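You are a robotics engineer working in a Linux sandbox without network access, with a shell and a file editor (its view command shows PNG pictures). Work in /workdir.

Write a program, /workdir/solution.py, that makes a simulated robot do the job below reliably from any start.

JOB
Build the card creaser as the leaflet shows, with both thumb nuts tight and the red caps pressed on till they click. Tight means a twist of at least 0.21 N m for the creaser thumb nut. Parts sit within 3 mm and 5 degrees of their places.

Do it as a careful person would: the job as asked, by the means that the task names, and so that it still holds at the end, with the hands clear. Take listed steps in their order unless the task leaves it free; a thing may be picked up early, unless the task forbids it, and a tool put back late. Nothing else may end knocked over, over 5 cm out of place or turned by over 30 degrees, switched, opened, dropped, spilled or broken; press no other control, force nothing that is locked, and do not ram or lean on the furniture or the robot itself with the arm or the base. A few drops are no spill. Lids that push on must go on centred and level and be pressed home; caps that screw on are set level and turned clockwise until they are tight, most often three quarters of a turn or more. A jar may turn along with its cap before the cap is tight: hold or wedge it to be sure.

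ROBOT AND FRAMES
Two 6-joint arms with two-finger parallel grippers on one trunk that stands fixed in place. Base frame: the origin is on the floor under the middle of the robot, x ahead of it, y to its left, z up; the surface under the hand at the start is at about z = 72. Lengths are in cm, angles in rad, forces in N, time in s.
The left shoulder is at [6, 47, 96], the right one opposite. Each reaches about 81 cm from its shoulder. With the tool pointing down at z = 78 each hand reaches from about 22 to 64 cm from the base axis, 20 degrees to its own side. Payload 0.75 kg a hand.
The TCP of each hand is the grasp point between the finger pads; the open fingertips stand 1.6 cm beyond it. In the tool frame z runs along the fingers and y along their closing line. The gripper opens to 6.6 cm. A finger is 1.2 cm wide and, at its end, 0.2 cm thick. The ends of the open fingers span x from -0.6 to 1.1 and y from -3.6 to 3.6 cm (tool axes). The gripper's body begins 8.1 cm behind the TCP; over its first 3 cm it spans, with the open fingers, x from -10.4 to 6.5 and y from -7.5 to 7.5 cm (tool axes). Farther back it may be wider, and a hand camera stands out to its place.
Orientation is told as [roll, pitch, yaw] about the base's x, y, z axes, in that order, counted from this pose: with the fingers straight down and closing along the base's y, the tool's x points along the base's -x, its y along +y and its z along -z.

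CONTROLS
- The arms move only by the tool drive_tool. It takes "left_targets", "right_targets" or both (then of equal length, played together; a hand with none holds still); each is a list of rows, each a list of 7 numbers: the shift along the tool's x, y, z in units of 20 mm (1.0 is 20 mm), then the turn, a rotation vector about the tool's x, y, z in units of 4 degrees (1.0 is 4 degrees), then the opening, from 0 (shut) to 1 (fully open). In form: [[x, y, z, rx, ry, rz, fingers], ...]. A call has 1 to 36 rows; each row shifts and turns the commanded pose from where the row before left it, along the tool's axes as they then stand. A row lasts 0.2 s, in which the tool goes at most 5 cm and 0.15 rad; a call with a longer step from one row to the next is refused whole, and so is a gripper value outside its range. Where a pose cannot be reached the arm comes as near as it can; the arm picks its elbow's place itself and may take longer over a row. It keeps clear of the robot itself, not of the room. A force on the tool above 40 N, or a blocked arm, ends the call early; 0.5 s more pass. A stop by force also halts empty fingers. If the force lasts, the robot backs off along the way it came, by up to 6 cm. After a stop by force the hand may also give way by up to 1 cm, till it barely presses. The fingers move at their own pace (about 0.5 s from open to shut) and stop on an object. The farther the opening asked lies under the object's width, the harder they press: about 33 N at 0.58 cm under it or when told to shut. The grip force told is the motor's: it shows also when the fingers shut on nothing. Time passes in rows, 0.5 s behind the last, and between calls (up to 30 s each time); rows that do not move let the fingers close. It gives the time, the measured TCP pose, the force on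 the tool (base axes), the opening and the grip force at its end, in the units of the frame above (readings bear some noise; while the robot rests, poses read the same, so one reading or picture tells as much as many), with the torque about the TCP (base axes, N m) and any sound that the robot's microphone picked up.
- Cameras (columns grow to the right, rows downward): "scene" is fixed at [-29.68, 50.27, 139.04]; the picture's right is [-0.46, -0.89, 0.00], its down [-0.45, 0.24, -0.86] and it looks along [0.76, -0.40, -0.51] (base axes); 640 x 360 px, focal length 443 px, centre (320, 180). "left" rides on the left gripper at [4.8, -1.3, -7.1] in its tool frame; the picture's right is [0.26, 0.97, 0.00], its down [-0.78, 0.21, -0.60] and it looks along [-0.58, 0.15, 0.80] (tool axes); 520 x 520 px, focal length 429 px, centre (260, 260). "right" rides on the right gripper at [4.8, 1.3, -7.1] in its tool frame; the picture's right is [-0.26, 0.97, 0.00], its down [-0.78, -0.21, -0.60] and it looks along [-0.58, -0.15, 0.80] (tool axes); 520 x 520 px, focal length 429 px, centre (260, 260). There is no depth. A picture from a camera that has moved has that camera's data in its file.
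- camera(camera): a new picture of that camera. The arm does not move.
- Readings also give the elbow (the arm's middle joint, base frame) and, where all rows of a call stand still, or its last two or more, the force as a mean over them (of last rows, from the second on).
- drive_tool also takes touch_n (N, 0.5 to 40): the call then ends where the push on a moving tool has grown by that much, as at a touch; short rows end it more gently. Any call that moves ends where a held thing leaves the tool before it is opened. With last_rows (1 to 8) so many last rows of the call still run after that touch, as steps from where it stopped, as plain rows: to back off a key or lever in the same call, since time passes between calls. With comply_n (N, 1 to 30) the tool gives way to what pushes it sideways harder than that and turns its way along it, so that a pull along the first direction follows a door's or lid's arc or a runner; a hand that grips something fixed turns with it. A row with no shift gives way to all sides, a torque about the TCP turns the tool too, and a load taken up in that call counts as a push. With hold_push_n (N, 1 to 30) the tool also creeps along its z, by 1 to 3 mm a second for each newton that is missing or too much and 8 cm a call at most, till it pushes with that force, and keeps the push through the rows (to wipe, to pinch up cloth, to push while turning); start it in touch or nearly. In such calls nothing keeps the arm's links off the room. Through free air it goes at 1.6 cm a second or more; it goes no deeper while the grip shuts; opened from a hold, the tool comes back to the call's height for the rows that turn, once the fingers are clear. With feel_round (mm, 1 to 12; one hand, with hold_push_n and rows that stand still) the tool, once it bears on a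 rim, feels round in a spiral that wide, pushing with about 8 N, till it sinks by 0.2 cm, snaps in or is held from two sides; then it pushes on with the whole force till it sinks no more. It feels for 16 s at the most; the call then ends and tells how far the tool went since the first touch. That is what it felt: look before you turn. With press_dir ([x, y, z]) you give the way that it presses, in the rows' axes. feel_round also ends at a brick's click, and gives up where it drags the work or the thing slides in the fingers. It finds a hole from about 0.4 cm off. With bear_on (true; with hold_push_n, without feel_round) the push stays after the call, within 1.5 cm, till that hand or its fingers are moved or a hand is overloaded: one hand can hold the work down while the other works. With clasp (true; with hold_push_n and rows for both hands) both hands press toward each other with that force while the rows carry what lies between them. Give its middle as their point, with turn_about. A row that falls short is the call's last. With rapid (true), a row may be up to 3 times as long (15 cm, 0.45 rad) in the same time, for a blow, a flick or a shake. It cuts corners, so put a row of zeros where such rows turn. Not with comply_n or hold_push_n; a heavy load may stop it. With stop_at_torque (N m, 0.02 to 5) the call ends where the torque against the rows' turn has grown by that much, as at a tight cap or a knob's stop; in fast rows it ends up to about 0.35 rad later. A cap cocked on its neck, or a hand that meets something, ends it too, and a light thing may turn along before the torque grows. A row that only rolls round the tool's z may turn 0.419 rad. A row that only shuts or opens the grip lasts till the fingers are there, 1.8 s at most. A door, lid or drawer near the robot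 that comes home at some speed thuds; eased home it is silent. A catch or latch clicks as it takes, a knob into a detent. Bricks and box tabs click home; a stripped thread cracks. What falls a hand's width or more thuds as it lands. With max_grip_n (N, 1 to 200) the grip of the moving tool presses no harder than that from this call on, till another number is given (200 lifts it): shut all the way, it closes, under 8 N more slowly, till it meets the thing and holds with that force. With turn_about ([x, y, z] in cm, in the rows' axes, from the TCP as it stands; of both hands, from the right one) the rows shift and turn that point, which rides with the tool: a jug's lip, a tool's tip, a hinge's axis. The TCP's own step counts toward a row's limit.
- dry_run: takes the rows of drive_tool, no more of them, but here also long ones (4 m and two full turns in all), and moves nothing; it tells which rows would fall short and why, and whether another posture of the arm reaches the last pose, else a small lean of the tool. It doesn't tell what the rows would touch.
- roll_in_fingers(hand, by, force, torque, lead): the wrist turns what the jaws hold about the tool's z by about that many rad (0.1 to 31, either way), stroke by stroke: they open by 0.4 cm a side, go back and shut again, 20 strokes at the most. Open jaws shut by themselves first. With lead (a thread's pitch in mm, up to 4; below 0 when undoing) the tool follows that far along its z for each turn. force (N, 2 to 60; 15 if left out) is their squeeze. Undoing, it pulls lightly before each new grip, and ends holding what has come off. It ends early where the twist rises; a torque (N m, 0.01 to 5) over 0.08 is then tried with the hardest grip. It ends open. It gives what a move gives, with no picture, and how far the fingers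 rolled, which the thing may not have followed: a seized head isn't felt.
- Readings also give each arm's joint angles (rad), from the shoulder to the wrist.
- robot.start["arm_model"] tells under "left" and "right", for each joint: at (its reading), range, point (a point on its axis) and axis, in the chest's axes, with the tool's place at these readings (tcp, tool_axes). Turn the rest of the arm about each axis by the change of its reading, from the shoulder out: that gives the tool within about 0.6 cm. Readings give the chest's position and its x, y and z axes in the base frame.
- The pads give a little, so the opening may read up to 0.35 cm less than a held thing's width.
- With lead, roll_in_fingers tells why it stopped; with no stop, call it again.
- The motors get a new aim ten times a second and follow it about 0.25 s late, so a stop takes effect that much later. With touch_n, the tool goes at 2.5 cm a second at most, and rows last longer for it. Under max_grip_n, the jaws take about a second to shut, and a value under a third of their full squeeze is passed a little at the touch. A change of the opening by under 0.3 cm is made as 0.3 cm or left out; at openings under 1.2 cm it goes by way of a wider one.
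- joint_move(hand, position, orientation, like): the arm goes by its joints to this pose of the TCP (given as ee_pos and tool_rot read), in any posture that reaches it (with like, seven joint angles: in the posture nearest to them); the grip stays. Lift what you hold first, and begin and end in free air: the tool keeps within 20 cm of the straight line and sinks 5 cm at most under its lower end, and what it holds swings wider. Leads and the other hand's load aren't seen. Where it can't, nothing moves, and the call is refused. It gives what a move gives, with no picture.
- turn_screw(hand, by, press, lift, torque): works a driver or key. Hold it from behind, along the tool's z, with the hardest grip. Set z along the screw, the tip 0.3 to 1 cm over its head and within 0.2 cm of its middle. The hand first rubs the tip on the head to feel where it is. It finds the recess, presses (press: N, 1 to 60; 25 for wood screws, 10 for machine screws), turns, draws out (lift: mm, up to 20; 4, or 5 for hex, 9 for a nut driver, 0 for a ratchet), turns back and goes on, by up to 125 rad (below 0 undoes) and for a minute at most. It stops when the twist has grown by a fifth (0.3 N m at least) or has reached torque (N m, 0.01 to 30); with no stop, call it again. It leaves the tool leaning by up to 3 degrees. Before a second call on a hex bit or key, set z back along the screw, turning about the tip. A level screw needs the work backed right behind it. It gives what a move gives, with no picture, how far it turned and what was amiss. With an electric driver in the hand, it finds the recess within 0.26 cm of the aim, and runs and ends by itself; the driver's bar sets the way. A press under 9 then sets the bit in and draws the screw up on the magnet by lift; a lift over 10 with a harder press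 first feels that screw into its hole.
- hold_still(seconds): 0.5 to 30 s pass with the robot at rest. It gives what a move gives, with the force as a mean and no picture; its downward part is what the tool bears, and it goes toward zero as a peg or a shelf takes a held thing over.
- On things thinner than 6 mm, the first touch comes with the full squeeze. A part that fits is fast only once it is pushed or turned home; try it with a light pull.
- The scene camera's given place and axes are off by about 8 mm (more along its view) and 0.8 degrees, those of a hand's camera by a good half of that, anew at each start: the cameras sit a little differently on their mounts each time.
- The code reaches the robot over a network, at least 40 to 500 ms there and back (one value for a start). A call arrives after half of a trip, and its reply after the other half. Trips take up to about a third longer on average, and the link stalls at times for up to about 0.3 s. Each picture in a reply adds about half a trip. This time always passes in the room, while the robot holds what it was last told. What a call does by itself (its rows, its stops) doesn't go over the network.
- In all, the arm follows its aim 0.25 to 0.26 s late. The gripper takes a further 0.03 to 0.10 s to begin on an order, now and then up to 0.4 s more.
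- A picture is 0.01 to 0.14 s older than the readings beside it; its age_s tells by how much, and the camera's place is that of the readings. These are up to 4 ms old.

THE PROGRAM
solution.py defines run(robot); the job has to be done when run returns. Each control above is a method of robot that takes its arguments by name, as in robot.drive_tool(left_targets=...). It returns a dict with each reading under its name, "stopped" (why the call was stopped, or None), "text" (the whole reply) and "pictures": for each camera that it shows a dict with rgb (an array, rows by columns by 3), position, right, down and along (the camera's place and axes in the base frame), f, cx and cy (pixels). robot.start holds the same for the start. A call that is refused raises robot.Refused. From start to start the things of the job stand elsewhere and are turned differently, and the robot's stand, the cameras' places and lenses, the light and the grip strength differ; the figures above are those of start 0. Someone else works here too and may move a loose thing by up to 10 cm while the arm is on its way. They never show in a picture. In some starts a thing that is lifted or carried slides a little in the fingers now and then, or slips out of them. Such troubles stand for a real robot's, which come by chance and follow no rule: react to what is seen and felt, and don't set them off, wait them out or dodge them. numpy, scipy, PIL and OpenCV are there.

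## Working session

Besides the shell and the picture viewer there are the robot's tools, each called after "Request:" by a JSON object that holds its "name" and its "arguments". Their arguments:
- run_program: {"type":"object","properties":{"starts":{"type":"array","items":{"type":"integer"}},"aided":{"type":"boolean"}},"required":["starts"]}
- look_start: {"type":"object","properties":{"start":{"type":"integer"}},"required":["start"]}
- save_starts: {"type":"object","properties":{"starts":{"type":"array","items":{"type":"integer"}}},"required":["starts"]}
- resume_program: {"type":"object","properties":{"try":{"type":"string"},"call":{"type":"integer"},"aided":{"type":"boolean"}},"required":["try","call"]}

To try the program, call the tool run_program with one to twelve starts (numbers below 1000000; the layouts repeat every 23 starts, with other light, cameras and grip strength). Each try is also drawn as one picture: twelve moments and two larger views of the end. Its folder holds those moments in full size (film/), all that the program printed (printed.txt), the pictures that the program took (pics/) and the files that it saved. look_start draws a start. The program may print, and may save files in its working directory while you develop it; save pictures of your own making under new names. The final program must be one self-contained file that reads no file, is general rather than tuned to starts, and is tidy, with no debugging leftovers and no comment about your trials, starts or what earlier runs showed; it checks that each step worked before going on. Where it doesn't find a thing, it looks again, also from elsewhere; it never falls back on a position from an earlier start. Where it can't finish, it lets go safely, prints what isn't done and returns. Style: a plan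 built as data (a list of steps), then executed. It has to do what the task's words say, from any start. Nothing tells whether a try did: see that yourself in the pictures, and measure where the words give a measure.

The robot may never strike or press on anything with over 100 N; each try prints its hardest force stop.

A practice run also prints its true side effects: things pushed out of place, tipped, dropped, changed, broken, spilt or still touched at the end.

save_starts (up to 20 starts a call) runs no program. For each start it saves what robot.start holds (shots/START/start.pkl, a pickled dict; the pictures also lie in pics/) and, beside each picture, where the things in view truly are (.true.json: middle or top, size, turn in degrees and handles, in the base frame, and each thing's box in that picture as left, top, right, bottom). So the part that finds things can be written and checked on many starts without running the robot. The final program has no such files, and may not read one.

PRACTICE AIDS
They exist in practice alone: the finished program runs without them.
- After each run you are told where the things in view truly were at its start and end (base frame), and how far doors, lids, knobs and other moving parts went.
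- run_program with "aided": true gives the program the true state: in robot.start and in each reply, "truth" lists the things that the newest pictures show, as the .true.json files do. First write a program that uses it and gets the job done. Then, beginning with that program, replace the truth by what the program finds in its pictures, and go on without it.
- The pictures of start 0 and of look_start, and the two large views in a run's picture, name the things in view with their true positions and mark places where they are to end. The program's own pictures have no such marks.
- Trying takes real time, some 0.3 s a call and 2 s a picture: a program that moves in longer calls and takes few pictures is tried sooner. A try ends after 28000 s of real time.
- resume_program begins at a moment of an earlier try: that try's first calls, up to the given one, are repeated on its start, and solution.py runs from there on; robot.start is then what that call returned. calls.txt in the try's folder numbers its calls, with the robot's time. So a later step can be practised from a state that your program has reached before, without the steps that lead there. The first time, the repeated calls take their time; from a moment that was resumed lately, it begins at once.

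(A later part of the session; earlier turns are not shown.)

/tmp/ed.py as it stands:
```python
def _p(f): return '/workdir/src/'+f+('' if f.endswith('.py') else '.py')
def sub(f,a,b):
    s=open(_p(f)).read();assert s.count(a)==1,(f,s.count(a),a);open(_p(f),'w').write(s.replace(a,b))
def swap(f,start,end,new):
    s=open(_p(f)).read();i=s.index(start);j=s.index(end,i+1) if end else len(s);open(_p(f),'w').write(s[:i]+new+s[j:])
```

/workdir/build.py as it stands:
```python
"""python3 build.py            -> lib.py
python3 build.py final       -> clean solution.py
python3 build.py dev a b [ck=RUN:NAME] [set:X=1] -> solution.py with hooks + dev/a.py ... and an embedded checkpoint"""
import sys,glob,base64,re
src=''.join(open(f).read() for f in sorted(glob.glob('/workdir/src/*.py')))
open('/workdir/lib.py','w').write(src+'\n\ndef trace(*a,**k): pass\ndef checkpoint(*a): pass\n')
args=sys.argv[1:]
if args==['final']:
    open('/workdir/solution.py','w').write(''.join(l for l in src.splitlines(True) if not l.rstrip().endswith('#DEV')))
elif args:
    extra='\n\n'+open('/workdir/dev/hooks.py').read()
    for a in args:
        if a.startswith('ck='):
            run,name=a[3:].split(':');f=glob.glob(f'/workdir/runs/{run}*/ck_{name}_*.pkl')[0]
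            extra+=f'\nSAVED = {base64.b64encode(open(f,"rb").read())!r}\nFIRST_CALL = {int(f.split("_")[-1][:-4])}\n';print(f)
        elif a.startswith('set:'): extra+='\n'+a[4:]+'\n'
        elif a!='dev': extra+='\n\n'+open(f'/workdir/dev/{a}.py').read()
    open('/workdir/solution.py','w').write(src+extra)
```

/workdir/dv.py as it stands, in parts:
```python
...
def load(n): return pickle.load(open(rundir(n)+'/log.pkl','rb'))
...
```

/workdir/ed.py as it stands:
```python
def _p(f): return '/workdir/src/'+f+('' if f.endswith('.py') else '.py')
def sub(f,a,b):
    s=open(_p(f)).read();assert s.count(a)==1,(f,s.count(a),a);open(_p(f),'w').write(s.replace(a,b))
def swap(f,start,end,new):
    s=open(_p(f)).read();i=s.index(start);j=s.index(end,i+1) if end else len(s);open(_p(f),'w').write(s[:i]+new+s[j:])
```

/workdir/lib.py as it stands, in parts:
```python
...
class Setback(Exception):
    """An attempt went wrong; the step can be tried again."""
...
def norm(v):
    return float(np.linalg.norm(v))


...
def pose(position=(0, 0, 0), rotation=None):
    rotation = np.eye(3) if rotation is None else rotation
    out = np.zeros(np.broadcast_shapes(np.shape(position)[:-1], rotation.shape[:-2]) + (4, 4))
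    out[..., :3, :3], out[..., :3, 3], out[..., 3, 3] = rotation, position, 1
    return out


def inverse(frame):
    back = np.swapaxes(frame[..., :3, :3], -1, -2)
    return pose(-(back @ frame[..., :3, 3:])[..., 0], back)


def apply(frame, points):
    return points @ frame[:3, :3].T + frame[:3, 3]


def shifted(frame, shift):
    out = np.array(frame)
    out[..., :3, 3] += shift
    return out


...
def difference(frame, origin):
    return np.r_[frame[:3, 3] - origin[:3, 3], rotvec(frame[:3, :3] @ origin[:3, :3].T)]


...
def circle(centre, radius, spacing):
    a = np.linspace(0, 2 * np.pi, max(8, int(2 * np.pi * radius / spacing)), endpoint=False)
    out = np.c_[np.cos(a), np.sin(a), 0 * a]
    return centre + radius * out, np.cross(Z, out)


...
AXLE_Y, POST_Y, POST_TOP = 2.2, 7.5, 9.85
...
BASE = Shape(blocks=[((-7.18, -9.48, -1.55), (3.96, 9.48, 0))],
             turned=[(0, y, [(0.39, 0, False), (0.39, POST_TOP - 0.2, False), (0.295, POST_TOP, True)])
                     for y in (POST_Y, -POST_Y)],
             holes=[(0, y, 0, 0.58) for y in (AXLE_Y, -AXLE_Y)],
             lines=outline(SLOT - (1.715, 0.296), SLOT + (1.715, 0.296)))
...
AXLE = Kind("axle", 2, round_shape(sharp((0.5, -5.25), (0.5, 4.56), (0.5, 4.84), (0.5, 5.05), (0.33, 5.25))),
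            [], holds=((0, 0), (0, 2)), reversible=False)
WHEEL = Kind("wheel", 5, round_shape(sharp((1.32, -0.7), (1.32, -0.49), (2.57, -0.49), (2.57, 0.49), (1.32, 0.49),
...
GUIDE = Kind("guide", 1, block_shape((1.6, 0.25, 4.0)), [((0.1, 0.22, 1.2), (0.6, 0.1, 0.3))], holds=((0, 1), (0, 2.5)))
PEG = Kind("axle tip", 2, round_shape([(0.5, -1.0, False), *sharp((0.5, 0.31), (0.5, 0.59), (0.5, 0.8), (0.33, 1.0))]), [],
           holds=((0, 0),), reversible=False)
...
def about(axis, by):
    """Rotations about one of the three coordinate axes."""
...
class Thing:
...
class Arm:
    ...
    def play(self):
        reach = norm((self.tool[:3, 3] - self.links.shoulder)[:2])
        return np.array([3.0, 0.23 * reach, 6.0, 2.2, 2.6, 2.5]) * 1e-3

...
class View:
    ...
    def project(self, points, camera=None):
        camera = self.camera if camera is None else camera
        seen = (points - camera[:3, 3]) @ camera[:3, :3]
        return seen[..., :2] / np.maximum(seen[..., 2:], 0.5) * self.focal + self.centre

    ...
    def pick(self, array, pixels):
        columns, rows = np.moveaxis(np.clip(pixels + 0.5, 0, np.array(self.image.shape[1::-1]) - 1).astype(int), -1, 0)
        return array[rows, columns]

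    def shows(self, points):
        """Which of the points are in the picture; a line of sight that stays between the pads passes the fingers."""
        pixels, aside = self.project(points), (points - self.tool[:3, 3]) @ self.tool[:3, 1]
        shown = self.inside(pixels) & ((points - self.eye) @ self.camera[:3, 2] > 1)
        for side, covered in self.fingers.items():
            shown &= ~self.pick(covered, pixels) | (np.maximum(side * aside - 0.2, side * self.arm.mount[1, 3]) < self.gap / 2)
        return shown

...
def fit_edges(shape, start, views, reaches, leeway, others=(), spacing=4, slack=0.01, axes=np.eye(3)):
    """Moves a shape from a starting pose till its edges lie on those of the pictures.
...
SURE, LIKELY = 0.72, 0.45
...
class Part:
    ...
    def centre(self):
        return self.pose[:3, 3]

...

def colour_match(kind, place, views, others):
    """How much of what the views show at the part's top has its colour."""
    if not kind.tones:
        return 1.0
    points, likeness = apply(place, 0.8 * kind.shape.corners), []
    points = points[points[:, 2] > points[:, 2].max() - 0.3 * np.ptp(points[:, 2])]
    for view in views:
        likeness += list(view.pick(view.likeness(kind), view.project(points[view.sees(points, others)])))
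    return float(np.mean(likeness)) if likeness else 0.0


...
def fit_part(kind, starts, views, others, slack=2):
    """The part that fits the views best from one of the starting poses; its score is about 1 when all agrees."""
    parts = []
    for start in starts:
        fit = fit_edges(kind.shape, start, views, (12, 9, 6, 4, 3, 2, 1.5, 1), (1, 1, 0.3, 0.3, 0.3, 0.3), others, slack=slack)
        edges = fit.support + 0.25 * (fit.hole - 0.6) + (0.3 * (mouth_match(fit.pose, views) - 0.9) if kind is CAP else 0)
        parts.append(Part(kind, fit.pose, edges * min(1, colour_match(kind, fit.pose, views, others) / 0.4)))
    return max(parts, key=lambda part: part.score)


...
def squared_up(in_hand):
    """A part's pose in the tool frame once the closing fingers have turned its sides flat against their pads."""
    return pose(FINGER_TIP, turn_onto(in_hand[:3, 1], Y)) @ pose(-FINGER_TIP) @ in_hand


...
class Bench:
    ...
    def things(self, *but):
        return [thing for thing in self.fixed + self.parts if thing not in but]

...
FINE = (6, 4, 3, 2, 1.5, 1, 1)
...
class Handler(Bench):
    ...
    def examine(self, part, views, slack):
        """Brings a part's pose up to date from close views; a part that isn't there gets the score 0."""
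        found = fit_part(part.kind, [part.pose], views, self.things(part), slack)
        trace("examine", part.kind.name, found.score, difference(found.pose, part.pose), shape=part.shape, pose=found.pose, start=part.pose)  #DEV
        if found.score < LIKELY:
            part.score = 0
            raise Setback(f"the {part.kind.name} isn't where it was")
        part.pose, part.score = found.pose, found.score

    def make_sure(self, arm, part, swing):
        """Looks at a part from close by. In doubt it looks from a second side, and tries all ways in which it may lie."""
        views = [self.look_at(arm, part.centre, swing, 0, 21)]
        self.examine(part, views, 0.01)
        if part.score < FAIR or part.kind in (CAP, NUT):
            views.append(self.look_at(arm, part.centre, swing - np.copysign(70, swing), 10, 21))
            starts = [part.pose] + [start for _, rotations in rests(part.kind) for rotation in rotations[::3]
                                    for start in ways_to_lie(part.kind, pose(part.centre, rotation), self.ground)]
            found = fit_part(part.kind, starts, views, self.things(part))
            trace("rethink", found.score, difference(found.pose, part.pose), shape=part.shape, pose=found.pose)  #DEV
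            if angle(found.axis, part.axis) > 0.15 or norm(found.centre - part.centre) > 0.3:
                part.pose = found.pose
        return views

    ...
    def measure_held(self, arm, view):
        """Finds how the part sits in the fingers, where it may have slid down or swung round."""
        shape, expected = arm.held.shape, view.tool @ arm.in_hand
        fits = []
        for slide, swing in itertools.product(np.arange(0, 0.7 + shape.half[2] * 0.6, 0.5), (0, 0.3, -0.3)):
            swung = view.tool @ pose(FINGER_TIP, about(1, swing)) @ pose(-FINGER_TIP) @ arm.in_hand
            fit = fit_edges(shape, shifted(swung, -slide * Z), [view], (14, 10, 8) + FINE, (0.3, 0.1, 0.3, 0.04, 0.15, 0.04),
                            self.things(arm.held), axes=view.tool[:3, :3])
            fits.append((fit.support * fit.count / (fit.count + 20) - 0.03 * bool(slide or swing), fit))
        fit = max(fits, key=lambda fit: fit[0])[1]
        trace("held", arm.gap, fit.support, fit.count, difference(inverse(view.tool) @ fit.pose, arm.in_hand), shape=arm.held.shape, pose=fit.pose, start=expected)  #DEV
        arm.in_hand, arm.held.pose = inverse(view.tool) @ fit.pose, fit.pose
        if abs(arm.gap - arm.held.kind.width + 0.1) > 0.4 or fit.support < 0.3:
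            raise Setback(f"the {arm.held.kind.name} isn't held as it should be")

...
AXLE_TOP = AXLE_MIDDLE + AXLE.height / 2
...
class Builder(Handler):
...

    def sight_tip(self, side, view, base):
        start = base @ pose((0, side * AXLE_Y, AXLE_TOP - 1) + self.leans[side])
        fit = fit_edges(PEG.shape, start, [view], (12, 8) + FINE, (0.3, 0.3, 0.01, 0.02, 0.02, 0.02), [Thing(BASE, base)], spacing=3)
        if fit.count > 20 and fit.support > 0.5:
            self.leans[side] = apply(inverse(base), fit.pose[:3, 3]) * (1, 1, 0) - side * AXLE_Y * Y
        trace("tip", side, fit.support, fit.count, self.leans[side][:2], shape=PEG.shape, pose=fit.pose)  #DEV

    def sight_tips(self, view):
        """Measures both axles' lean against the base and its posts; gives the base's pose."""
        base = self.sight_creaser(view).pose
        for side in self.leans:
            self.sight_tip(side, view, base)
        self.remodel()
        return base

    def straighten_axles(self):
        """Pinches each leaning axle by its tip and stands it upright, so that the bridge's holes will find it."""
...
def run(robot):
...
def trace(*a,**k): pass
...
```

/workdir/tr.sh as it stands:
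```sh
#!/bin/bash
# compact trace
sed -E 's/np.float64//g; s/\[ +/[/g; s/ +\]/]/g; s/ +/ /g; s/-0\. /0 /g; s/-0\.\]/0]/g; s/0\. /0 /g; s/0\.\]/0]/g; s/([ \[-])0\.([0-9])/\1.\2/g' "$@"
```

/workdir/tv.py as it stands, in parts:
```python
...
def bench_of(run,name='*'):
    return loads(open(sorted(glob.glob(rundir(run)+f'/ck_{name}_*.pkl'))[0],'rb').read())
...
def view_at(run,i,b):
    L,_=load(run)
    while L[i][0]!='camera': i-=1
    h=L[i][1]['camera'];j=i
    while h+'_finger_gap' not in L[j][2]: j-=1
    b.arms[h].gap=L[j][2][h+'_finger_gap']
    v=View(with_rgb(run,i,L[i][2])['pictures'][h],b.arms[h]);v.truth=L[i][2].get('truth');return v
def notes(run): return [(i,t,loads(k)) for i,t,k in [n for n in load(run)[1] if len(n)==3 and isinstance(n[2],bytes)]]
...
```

View /workdir/v/a.png

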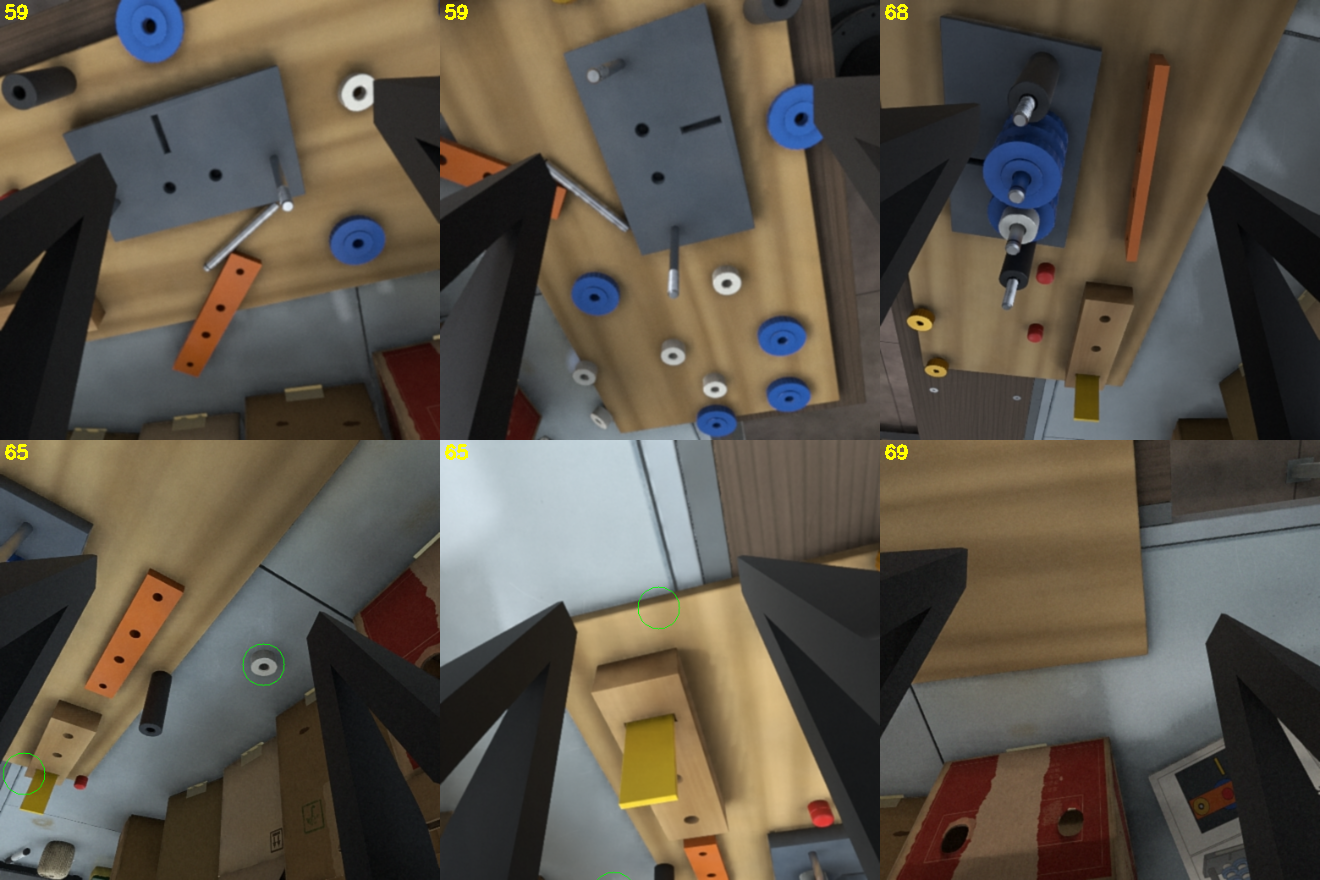

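```bash
cd /workdir && cat > /tmp/e3.py <<'EOF'
from ed import *
sub('c_parts',"            [], holds=((0, 0), (0, 2)), reversible=False)","            [((0.4, 0.12, 0.14), (0.8, 0.13, 0.14))], holds=((0, 0), (0, 2)), reversible=False)")
sub('h_find','''def colour_match(kind, place, views, others):
    """How much of what the views show at the part's top has its colour."""
    if not kind.tones:
        return 1.0
''','''def groove_match(kind, place, views):
    """How well the views agree, from 0 to 1, that an axle has a dark band where its groove is."""
    votes = []
    for view in views:
        x, y, _ = apply(inverse(place), view.eye)
        side = 0.5 * about(2, np.arctan2(y, x) + np.linspace(-0.7, 0.7, 9)) @ X
        bands = np.array([apply(place, side + (kind.height / 2 - below) * Z) for below in (0.95, 0.6, 0.27, 0)])
        if view.shows(bands).all():
            shank, groove, *head = view.pick(view.image, view.project(bands)).mean((1, 2)) + 3
            votes.append(np.tanh(5 * (np.log(min(shank, max(head)) / groove) - 0.12)))
    return 0.5 + 0.5 * np.mean(votes or 0)


def colour_match(kind, place, views, others):
    """How much of what the views show at the part's top has its colour. Steel mirrors, so an axle is told by its groove."""
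    if kind is AXLE:
        return groove_match(kind, place, views)
''')
sub('h_find','''        fit = fit_edges(kind.shape, start, views, (12, 9, 6, 4, 3, 2, 1.5, 1), (1, 1, 0.3, 0.3, 0.3, 0.3), others, slack=slack)
''','''        in_rack = kind in (AXLE, GUIDE) and start[2, 2] ** 2 > 0.99
        leeway = (1, 1, 0.03, 0.005, 0.005, 0.3) if in_rack else (1, 1, 0.3, 0.3, 0.3, 0.3)
        fit = fit_edges(kind.shape, start, views, (12, 9, 6, 4, 3, 2, 1.5, 1), leeway, others, slack=slack)
''')
EOF
cd /tmp && python3 e3.py && cd /workdir && python3 build.py && export OMP_NUM_THREADS=1 && cat > t63.py <<'EOF'
"""axle picks offline: examine -> in_hand -> held chain, vs truth"""
from t52 import *
from multiprocessing import Pool
def one(run):
    b=bench_of(run,'stock');N=notes(run);L,_=load(run);out=[];views=[];part=None;lib.trace=lambda *a,**k:None
    for n,(i,t,k) in enumerate(N):
        if t not in('examine','held') or abs(k['shape'].half[2]-5.25)>.01: continue
        v=view_at(run,i,b);tr=[x for x in v.truth or [] if 'steel' in x['name']]
        if t=='examine':
            if part is None or part.score<0: part=Part(AXLE,k['start']);views=[];s=f'{run[-2:]} {i}'
            views.append(v);others=b.fixed
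            f=fit_part(AXLE,[part.pose],views,others,[3]*(len(views)-1)+[0.01]);part.pose=f.pose;ih=None
            s+=f' ex {f.score:.2f} g{groove_match(AXLE,f.pose,views[-1:]):.2f} d{(f.centre-k["pose"][:3,3]).round(1)}';old=k['pose']
        else:
            arm=v.arm
            if ih is None:
                tool=old@inverse(inverse(v.tool)@k['start']);ih=squared_up(inverse(tool)@part.pose);part.score=-1
            arm.held=Part(AXLE,v.tool@ih);arm.in_hand=ih;arm.gap=v.gap;b.parts=[arm.held];T=[];lib.trace=lambda *a,**k:T.append(a)
            try: b.measure_held(arm,v)
            except Setback: s+=' SETBACK'
            c=[x for x in tr if norm(np.array(x['centre'])-arm.held.centre)<4]
            s+=f' | {T[0][2]:.2f} g{groove_match(AXLE,arm.held.pose,[v]):.2f} {difference(arm.in_hand,ih)[[0,2,4]].round(2)} dz {arm.held.centre[2]-c[0]["centre"][2] if c else np.nan:.1f}';ih=arm.in_hand
            if n+1==len(N) or N[n+1][1]!='held': out.append(s)
    return out
if __name__=='__main__':
  with Pool(2) as p:
    for o in p.imap(one,sorted(os.path.basename(r) for r in glob.glob('runs/041_*'))+['037_start48','037_start51','037_start56']): print('\n'.join(o))
EOF
cat > /tmp/e4.py <<'EOF'
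from ed import *
sub('n_handle','''(0.3, 0.1, 0.3, 0.04, 0.15, 0.04),
                            self.things(arm.held), axes=view.tool[:3, :3])
            fits.append((fit.support * fit.count / (fit.count + 20) - 0.03 * bool(slide or swing), fit))
''','''(0.3, 0.1, 0.3, 0.04, 0.08, 0.04),
                            self.things(arm.held), axes=view.tool[:3, :3])
            groove = groove_match(AXLE, fit.pose, [view]) if arm.held.kind is AXLE else 0
            fits.append((fit.support * fit.count / (fit.count + 20) + 0.4 * groove - 0.16 * bool(slide or swing) - 0.05 * abs(swing), fit))
''')
EOF
cd /tmp && python3 e4.py && cd /workdir && python3 build.py && python3 t63.py | ./tr.sh
```

```text
58 85 ex .71 g0.98 d[-.2 -.1 .1] ex .72 g1.00 d[0 0 0] | .79 g1.00 [.05 .06 .01] dz -.0 | .77 g1.00 [-.01 0 0] dz .0
58 123 ex .72 g0.98 d[-.3 -.1 .1] ex .73 g1.00 d[0 0 0] | .73 g0.50 [-.03 .06 .01] dz -.0 | .78 g0.50 [0 -.02 0] dz .1
59 87 ex .07 g0.04 d[.4 -.1 .5] ex .78 g1.00 d[.3 -.1 .6] | .83 g0.50 [.03 -.07 0] dz .1 | .82 g0.50 [0 0 0] dz .1 | .80 g0.50 [0 .01 0] dz .1 | .78 g0.50 [0 0 0] dz .1
60 85 ex .75 g0.97 d[-.3 -.2 .1] ex .76 g1.00 d[0 0 0] | .70 g1.00 [.01 .01 0] dz .2 | .72 g1.00 [-.03 -.03 .01] dz .1
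60 111 ex .74 g0.97 d[-.3 -.1 0] ex .76 g1.00 d[0 0 0] | .73 g1.00 [.03 .04 .01] dz .3 | .68 g1.00 [-.02 .01 0] dz .2
61 87 ex .83 g1.00 d[-.3 .1 0] ex .82 g1.00 d[0 0 0] | .76 g1.00 [-.01 .07 0] dz .1 | .81 g1.00 [-.01 0 0] dz .1
61 118 ex .83 g1.00 d[-.1 0 0] ex .81 g1.00 d[0 0 .1] | .80 g1.00 [-.03 .05 0] dz .1 | .75 g1.00 [0 0 0] dz .0
62 90 ex .87 g1.00 d[-.1 .1 .1] ex .85 g1.00 d[0 0 0] | .81 g1.00 [-.06 .04 .01] dz .1 | .83 g1.00 [-.01 .01 0] dz .1
62 118 ex .77 g1.00 d[-.1 -.1 .1] ex .80 g1.00 d[0 0 0] | .81 g1.00 [.09 -.06 0] dz .1 | .81 g1.00 [0 .01 0] dz .1
63 86 ex .85 g1.00 d[-.2 0 0] ex .83 g1.00 d[0 0 .1] | .85 g0.50 [.03 .04 0] dz .1 | .82 g0.50 [-.01 0 0] dz .1
63 118 ex .84 g1.00 d[-.2 0 0] ex .83 g1.00 d[0 0 0] | .85 g0.50 [.05 -.01 0] dz -.0 | .83 g0.50 [0 0 0] dz .0
64 86 ex .78 g1.00 d[-.1 0 0] ex .78 g1.00 d[0 0 0] | .89 g0.50 [.04 -.08 0] dz .3 | .89 g0.50 [-.01 .01 0] dz .1
64 118 ex .15 g0.09 d[0 0 .2] ex .78 g1.00 d[0 0 0] | .79 g1.00 [.08 .04 .01] dz .1 | .81 g1.00 [-.01 0 0] dz .1
65 85 ex .82 g0.99 d[-.2 0 0] ex .81 g1.00 d[0 0 0] | .72 g1.00 [.01 .02 .01] dz .0 | .72 g1.00 [-.01 .01 0] dz .0
65 114 ex .80 g1.00 d[-.2 -.1 0] ex .79 g1.00 d[0 0 0] | .75 g1.00 [-.04 -.05 0] dz .1 | .73 g1.00 [-.01 0 0] dz .1
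66 106 ex .69 g0.99 d[-.3 -.1 0] ex .77 g1.00 d[0 0 0] | .77 g1.00 [.04 -.02 .01] dz .1 | .79 g1.00 [0 0 0] dz .2
66 141 ex .70 g0.99 d[-.2 -.1 0] ex .74 g1.00 d[0 0 0] | .74 g0.99 [.04 .03 0] dz .1 | .77 g1.00 [-.02 -.06 .01] dz .2
67 85 ex .80 g1.00 d[-.1 0 .1] ex .80 g1.00 d[0 0 .1] | .85 g0.50 [-.03 -.04 0] dz -.0 | .85 g0.50 [-.01 0 0] dz .1
67 123 ex .76 g1.00 d[-.1 0 0] ex .78 g1.00 d[0 0 0] | .76 g1.00 [-.01 -.03 0] dz -.1 | .72 g1.00 [-.01 0 0] dz .1
68 85 ex .81 g1.00 d[-.2 0 .1] ex .82 g1.00 d[0 0 .1] | .81 g1.00 [.07 -.01 0] dz .1 | .79 g1.00 [0 0 0] dz .1
68 110 ex .79 g1.00 d[-.2 -.1 .1] ex .81 g1.00 d[0 0 0] | .78 g1.00 [-.01 .01 .01] dz .1 | .79 g1.00 [.02 .05 -.01] dz .1
69 127 ex .78 g1.00 d[-.1 0 .1] ex .77 g1.00 d[-.1 0 .1] | .78 g1.00 [.01 .07 0] dz -.2 | .80 g1.00 [-.01 .01 0] dz .0
69 160 ex .74 g1.00 d[-.3 0 .1] ex .77 g1.00 d[0 0 0] | .78 g1.00 [-.04 0 0] dz -.1 | .80 g1.00 [-.01 0 0] dz .0
48 86 ex .85 g1.00 d[-.1 0 0] ex .83 g1.00 d[0 0 -.1] | .78 g1.00 [.03 -.17 0] dz .2 | .79 g1.00 [-.01 0 0] dz .1
48 115 ex .81 g1.00 d[-.2 0 0] ex .81 g1.00 d[0 0 0] | .78 g1.00 [.01 2.4 0] dz .1 | .80 g1.00 [0 .01 0] dz .2 | .82 g1.00 [-.01 .01 0] dz .1
51 86 ex .83 g1.00 d[-.3 .1 .2] ex .80 g1.00 d[.1 0 0] | .80 g0.50 [.06 -.05 0] dz .1 | .85 g0.50 [.02 -.02 .01] dz .1
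51 86 ex .83 g1.00 d[-.3 .1 .2] ex .80 g1.00 d[.1 0 0] | .80 g0.50 [.06 -.05 0] dz .1 | .85 g0.50 [.02 -.02 .01] dz .1 | .87 g0.50 [.04 -.06 .04] dz .0
51 154 ex .86 g1.00 d[-.2 0 0] ex .82 g1.00 d[0 0 0] | .80 g0.50 [1.12 1.32 -.06] dz -.1 | .78 g0.50 [-.06 -.1 .04] dz .1 | .83 g0.50 [.04 .03 .01] dz .0
56 85 ex .82 g1.00 d[-.1 0 0] ex .83 g1.00 d[0 0 0] | .75 g0.50 [.06 0 -.01] dz -.1 | .75 g0.50 [0 0 0] dz -.1 | .77 g0.50 [-.01 .01 0] dz .0 | .77 g0.50 [0 0 0] dz .0
56 123 ex .72 g0.99 d[-.2 -.1 0] ex .76 g1.00 d[0 0 0] | .71 g0.50 [.02 -.01 0] dz -.0 | .72 g0.50 [.01 -.02 0] dz .0
```

```bash
cd /workdir && cat > /tmp/e5.py <<'EOF'
from ed import *
swap('n_handle','        found = fit_part(part.kind, [part.pose], views, self.things(part), slack)','    def make_sure(','''        for shifts in ([0 * X], 0.4 * np.array([X, -X, Y, -Y])):
            found = fit_part(part.kind, [shifted(part.pose, shift) for shift in shifts], views, self.things(part), slack)
            trace("examine", part.kind.name, found.score, difference(found.pose, part.pose), shape=part.shape, pose=found.pose, start=part.pose)  #DEV
            if found.score > LIKELY:
                part.pose, part.score = found.pose, found.score
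                return
        part.score = 0
        raise Setback(f"the {part.kind.name} isn't where it was")

''')
swap('p_build','    def sight_tip(self','    def sight_tips(','''    def sight_tip(self, side, view, base):
        """Measures an axle's lean: near the last known one or, failing that, anywhere within its play."""
        upright = base @ pose((0, side * AXLE_Y, AXLE_TOP - 1))
        for leans in ([self.leans[side]], [0 * X, *circle(0, 0.4, 0.3)[0], *circle(0, 0.8, 0.4)[0]]):
            fits = [fit_edges(PEG.shape, upright @ pose(lean), [view], (12, 8) + FINE, (0.3, 0.3, 0.01, 0.02, 0.02, 0.02),
                              [Thing(BASE, base)], spacing=3) for lean in leans]
            worths = [fit.support * (fit.count > 20) + 0.4 * groove_match(PEG, fit.pose, [view]) for fit in fits]
            fit = fits[np.argmax(worths)]
            lean = apply(inverse(upright), fit.pose[:3, 3]) * (1, 1, 0)
            trace("tip", side, fit.support, fit.count, max(worths), lean[:2], shape=PEG.shape, pose=fit.pose)  #DEV
            if max(worths) > 0.85 and norm(lean) < 1.3:
                self.leans[side] = lean
                return True
        return False

''')
EOF
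cd /tmp && python3 e5.py && cd /workdir && python3 build.py && export OMP_NUM_THREADS=1 && cat > t64.py <<'EOF'
"""tips offline"""
from t52 import *
from multiprocessing import Pool
def one(run):
    b=bench_of(run,'stock');N=notes(run);out=[];b.leans={1:0*X,-1:0*X};W=[]
    for n,(i,t,k) in enumerate(N):
        if t=='creaser': base=k['pose']
        if t!='tip': continue
        v=view_at(run,i,b);p=apply(inverse(base),k['pose'][:3,3]);side=int(np.sign(p[1]));old=p[:2]-(0,side*2.2)
        T=[];lib.trace=lambda *a,**k:T.append(a);ok=b.sight_tip(side,v,base);W.append(T[-1][4])
        c=[apply(inverse(base),np.array(x['centre'])) for x in v.truth if 'steel' in x['name']];c=[x for x in c if abs(x[1]-side*2.2)<1 and abs(x[0])<1]
        if not ok or len(T)>1 or norm(T[-1][5]-old)>0.1: out.append(f"{run[-2:]} {i} {ok} "+' / '.join(f'{a[2]:.2f} {a[3]} w{a[4]:.2f} {a[5].round(2)}' for a in T)+f" old {old.round(2)} true {(2*(c[0][:2]-(0,side*2.2))).round(1) if c else None}")
    return out,W
if __name__=='__main__':
  A=[]
  with Pool(2) as p:
    for o,W in p.imap(one,sorted(os.path.basename(r) for r in glob.glob('runs/041_*'))): A+=W;o and print('\n'.join(o))
  print(len(A),np.percentile(A,[1,5,25,50,75]))
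EOF
python3 t64.py | ./tr.sh
```

```text
58 281 True .39 139 w0.39 [.11 .35] / .60 140 w1.00 [-.01 .51] old [.11 .35] true [.5 .3]
58 325 True .66 136 w0.87 [-.01 .14] old [.27 -.01] true [.4 -.3]
58 598 True .62 136 w0.71 [-.02 .05] / .61 135 w1.00 [.08 -.06] old [-.02 .05] true [.5 -.3]
58 680 False .53 82 w0.74 [.01 .06] / .53 82 w0.75 [.01 .06] old [.01 .06] true [.5 -.3]
58 680 False .61 83 w0.65 [.12 -.08] / .60 84 w0.65 [.15 -.07] old [.12 -.08] true [.4 -.5]
58 694 False .47 77 w0.68 [.01 .07] / .50 77 w0.70 [-.01 .05] old [0 .06] true [.5 -.3]
58 694 False .60 83 w0.63 [.09 -.04] / .64 83 w0.83 [-.05 -.09] old [.1 -.04] true [.4 -.3]
60 292 True .27 152 w0.36 [-.13 .01] / .53 148 w0.93 [.27 -.54] old [-.13 .01] true [-1. -.1]
60 413 False .74 148 w0.78 [.37 -.39] / .74 148 w0.78 [.37 -.39] old [.37 -.39] true [-.8 .1]
60 522 True .29 153 w0.29 [.43 -.42] / .64 158 w1.04 [.1 .03] old [.43 -.41] true [-1.1 .4]
60 593 True .60 161 w1.00 [.03 -.03] old [.24 -.3] true [-1.1 .2]
60 620 False .62 148 w0.72 [-.02 0] / .62 148 w0.76 [-.02 0] old [-.02 0] true [-1.1 .5]
60 687 False .56 77 w0.79 [-.03 .11] / .57 77 w0.79 [-.04 .1] old [-.03 .1] true [-1.2 .5]
60 687 False .59 82 w0.64 [.15 .22] / .63 82 w0.77 [-.02 .15] old [.31 -.59] true [-1.1 .5]
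60 701 False .56 80 w0.79 [-.02 .1] / .56 80 w0.81 [-.01 .1] old [-.02 .1] true [-1.1 .5]
60 701 False .59 84 w0.62 [.03 .12] / .58 82 w0.70 [.33 .25] old [.03 .12] true [-.8 .7]
60 713 False .57 77 w0.81 [-.03 .09] / .58 77 w0.82 [-.03 .09] old [-.03 .09] true [-1.1 .4]
60 713 False .56 84 w0.69 [0 .01] / .58 84 w0.70 [-.01 0] old [0 .01] true [-1.2 .2]
62 266 True .37 135 w0.46 [-.07 -.17] / .58 131 w0.98 [-.1 .49] old [-.07 -.17] true [-.7 .3]
62 328 False .69 137 w0.70 [-.13 .05] / .70 142 w0.76 [-.24 .27] old [-.13 .05] true [-.3 -.1]
62 362 True .39 133 w0.44 [-.33 .45] / .69 131 w1.05 [-.12 .07] old [-.12 .07] true [-.3 .1]
62 444 True .55 136 w0.59 [.06 -.02] / .77 138 w0.88 [-.07 .03] old [-.07 .13] true [-.3 -.1]
62 491 False .66 139 w0.71 [-.12 .05] / .66 139 w0.72 [-.12 .05] old [-.12 .05] true [-.3 -.1]
62 684 False .57 67 w0.81 [.05 .06] / .54 72 w0.82 [.02 .05] old [.05 .06] true [-.3 -.1]
62 684 True .69 79 w0.83 [-.05 0] / .74 79 w1.10 [-.02 -.02] old [-.05 0] true [-.3 -.1]
63 336 False .68 139 w0.75 [.18 .02] / .68 139 w0.75 [.18 .02] old [.18 .02] true [1.8 -.7]
63 459 True .60 161 w0.68 [-.05 -.08] / .65 161 w1.05 [.06 -.02] old [-.05 -.08] true [1.6 -.7]
63 491 False .66 140 w0.77 [.01 .02] / .66 140 w0.77 [.01 .02] old [.01 .02] true [1.6 -.7]
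63 559 True .66 82 w0.67 [.16 0] / .79 82 w1.14 [.01 -.01] old [.01 -.01] true [1.6 -.7]
64 259 True .33 137 w0.39 [.05 0] / .60 138 w1.00 [.32 -.4] old [.05 0] true [-1. -.5]
64 517 True .67 145 w0.73 [-.03 .02] / .66 143 w1.06 [0 -.08] old [-.03 .02] true [-1.5 -.1]
64 545 False .61 138 w0.80 [-.06 -.03] / .61 138 w0.81 [-.06 -.03] old [-.06 -.03] true [-1.4 -.1]
64 635 False .43 82 w0.57 [.03 .08] / .43 82 w0.58 [.03 .08] old [.03 .08] true [-1.3 -.1]
65 375 True .54 149 w0.69 [-.18 .04] / .61 152 w1.01 [-.22 -.03] old [-.18 .04] true [.5 -.2]
65 520 True .37 151 w0.40 [-.15 -.16] / .58 152 w0.93 [-.3 -.33] old [-.15 -.16] true [.4 -.5]
66 311 False .71 149 w0.76 [-.13 0] / .72 149 w0.77 [-.13 0] old [-.13 0] true [-.8 .2]
66 417 False .64 148 w0.74 [.27 -.06] / .68 143 w0.75 [-.08 .05] old [.27 -.06] true [-.6 .1]
66 451 False .70 148 w0.72 [-.14 0] / .70 148 w0.73 [-.14 0] old [-.14 0] true [-.7 .1]
66 719 True .63 83 w0.79 [-.01 0] / .66 83 w0.99 [.04 .02] old [-.01 0] true [-.8 .2]
67 318 True .70 139 w0.85 [-.02 -.04] / .70 139 w0.86 [-.02 -.04] old [-.02 -.04] true [.2 -.1]
67 456 True .53 164 w0.55 [-.04 .12] / .65 157 w1.05 [-.04 -.15] old [-.04 .12] true [0 -.2]
67 575 False .69 83 w0.76 [-.06 -.01] / .68 83 w0.80 [-.03 0] old [-.05 -.01] true [.1 -.1]
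68 421 True .42 149 w0.46 [-.07 .67] / .61 141 w1.01 [.37 -.27] old [-.07 .67] true [.5 -.8]
68 1235 True .53 95 w0.60 [.27 -.2] / .68 97 w1.08 [.1 -.07] old [.09 -.06] true [.1 -.6]
68 1637 False .78 14 w0.20 [-.13 .23] / .45 52 w0.65 [-.85 .52] old [-.13 .23] true [.1 -.6]
68 1637 False .00 0 w0.20 [.02 0] / .00 0 w0.20 [0 0] old [.02 0] true [0 -.6]
68 1643 False .00 0 w0.20 [.01 .02] / .30 22 w0.50 [-.25 .97] old [.01 .02] true [0 -.6]
68 1643 False .00 0 w0.20 [.02 0] / .00 0 w0.20 [0 0] old [.02 0] true [0 -.6]
68 1649 False .00 0 w0.20 [.01 .02] / .00 0 w0.20 [0 0] old [.01 .02] true [.1 -.6]
68 1649 False .00 0 w0.20 [.02 0] / .00 0 w0.20 [0 0] old [.02 0] true [0 -.6]
68 1655 False .00 0 w0.20 [.01 .02] / .00 0 w0.20 [0 0] old [.01 .02] true [.1 -.6]
68 1655 False .00 0 w0.20 [.02 0] / .00 0 w0.20 [0 0] old [.02 0] true [0 -.6]
68 1661 False .00 0 w0.20 [.01 .02] / .00 0 w0.20 [0 0] old [.01 .02] true [.1 -.6]
68 1661 False .00 0 w0.20 [.02 0] / .00 0 w0.20 [0 0] old [.02 0] true [0 -.6]
68 1667 False .00 0 w0.20 [.01 .02] / .00 0 w0.20 [0 0] old [.01 .02] true [.1 -.5]
68 1667 False .00 0 w0.20 [.02 0] / .00 0 w0.20 [0 0] old [.02 0] true [0 -.5]
68 1673 False .00 0 w0.20 [.01 .02] / .44 26 w0.64 [-.26 1.01] old [.01 .02] true [.1 -.6]
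68 1673 False .00 0 w0.20 [.02 0] / .00 0 w0.20 [0 0] old [.02 0] true [0 -.6]
69 371 True .56 147 w0.62 [.34 -.13] / .63 147 w1.03 [.41 -.31] old [.34 -.13] true [.4 -.5]
69 439 True .17 142 w0.18 [.42 -.13] / .64 142 w1.04 [.18 .22] old [.18 .22] true [.4 0]
69 468 True .51 150 w0.58 [.21 -.07] / .79 148 w0.87 [.36 -.12] old [.21 -.07] true [.6 -.4]
69 555 True .41 142 w0.41 [.04 .25] / .65 147 w1.05 [-.11 -.03] old [.04 .25] true [.1 -.3]
69 673 True .35 165 w0.35 [.2 -.25] / .72 155 w1.12 [.04 .09] old [.2 -.25] true [.1 -.2]
69 769 True .65 83 w0.77 [-.01 -.03] / .70 83 w1.06 [.05 -.01] old [-.01 -.03] true [.1 -.2]
178 [.2 .2 .902 .996 1.04]
```

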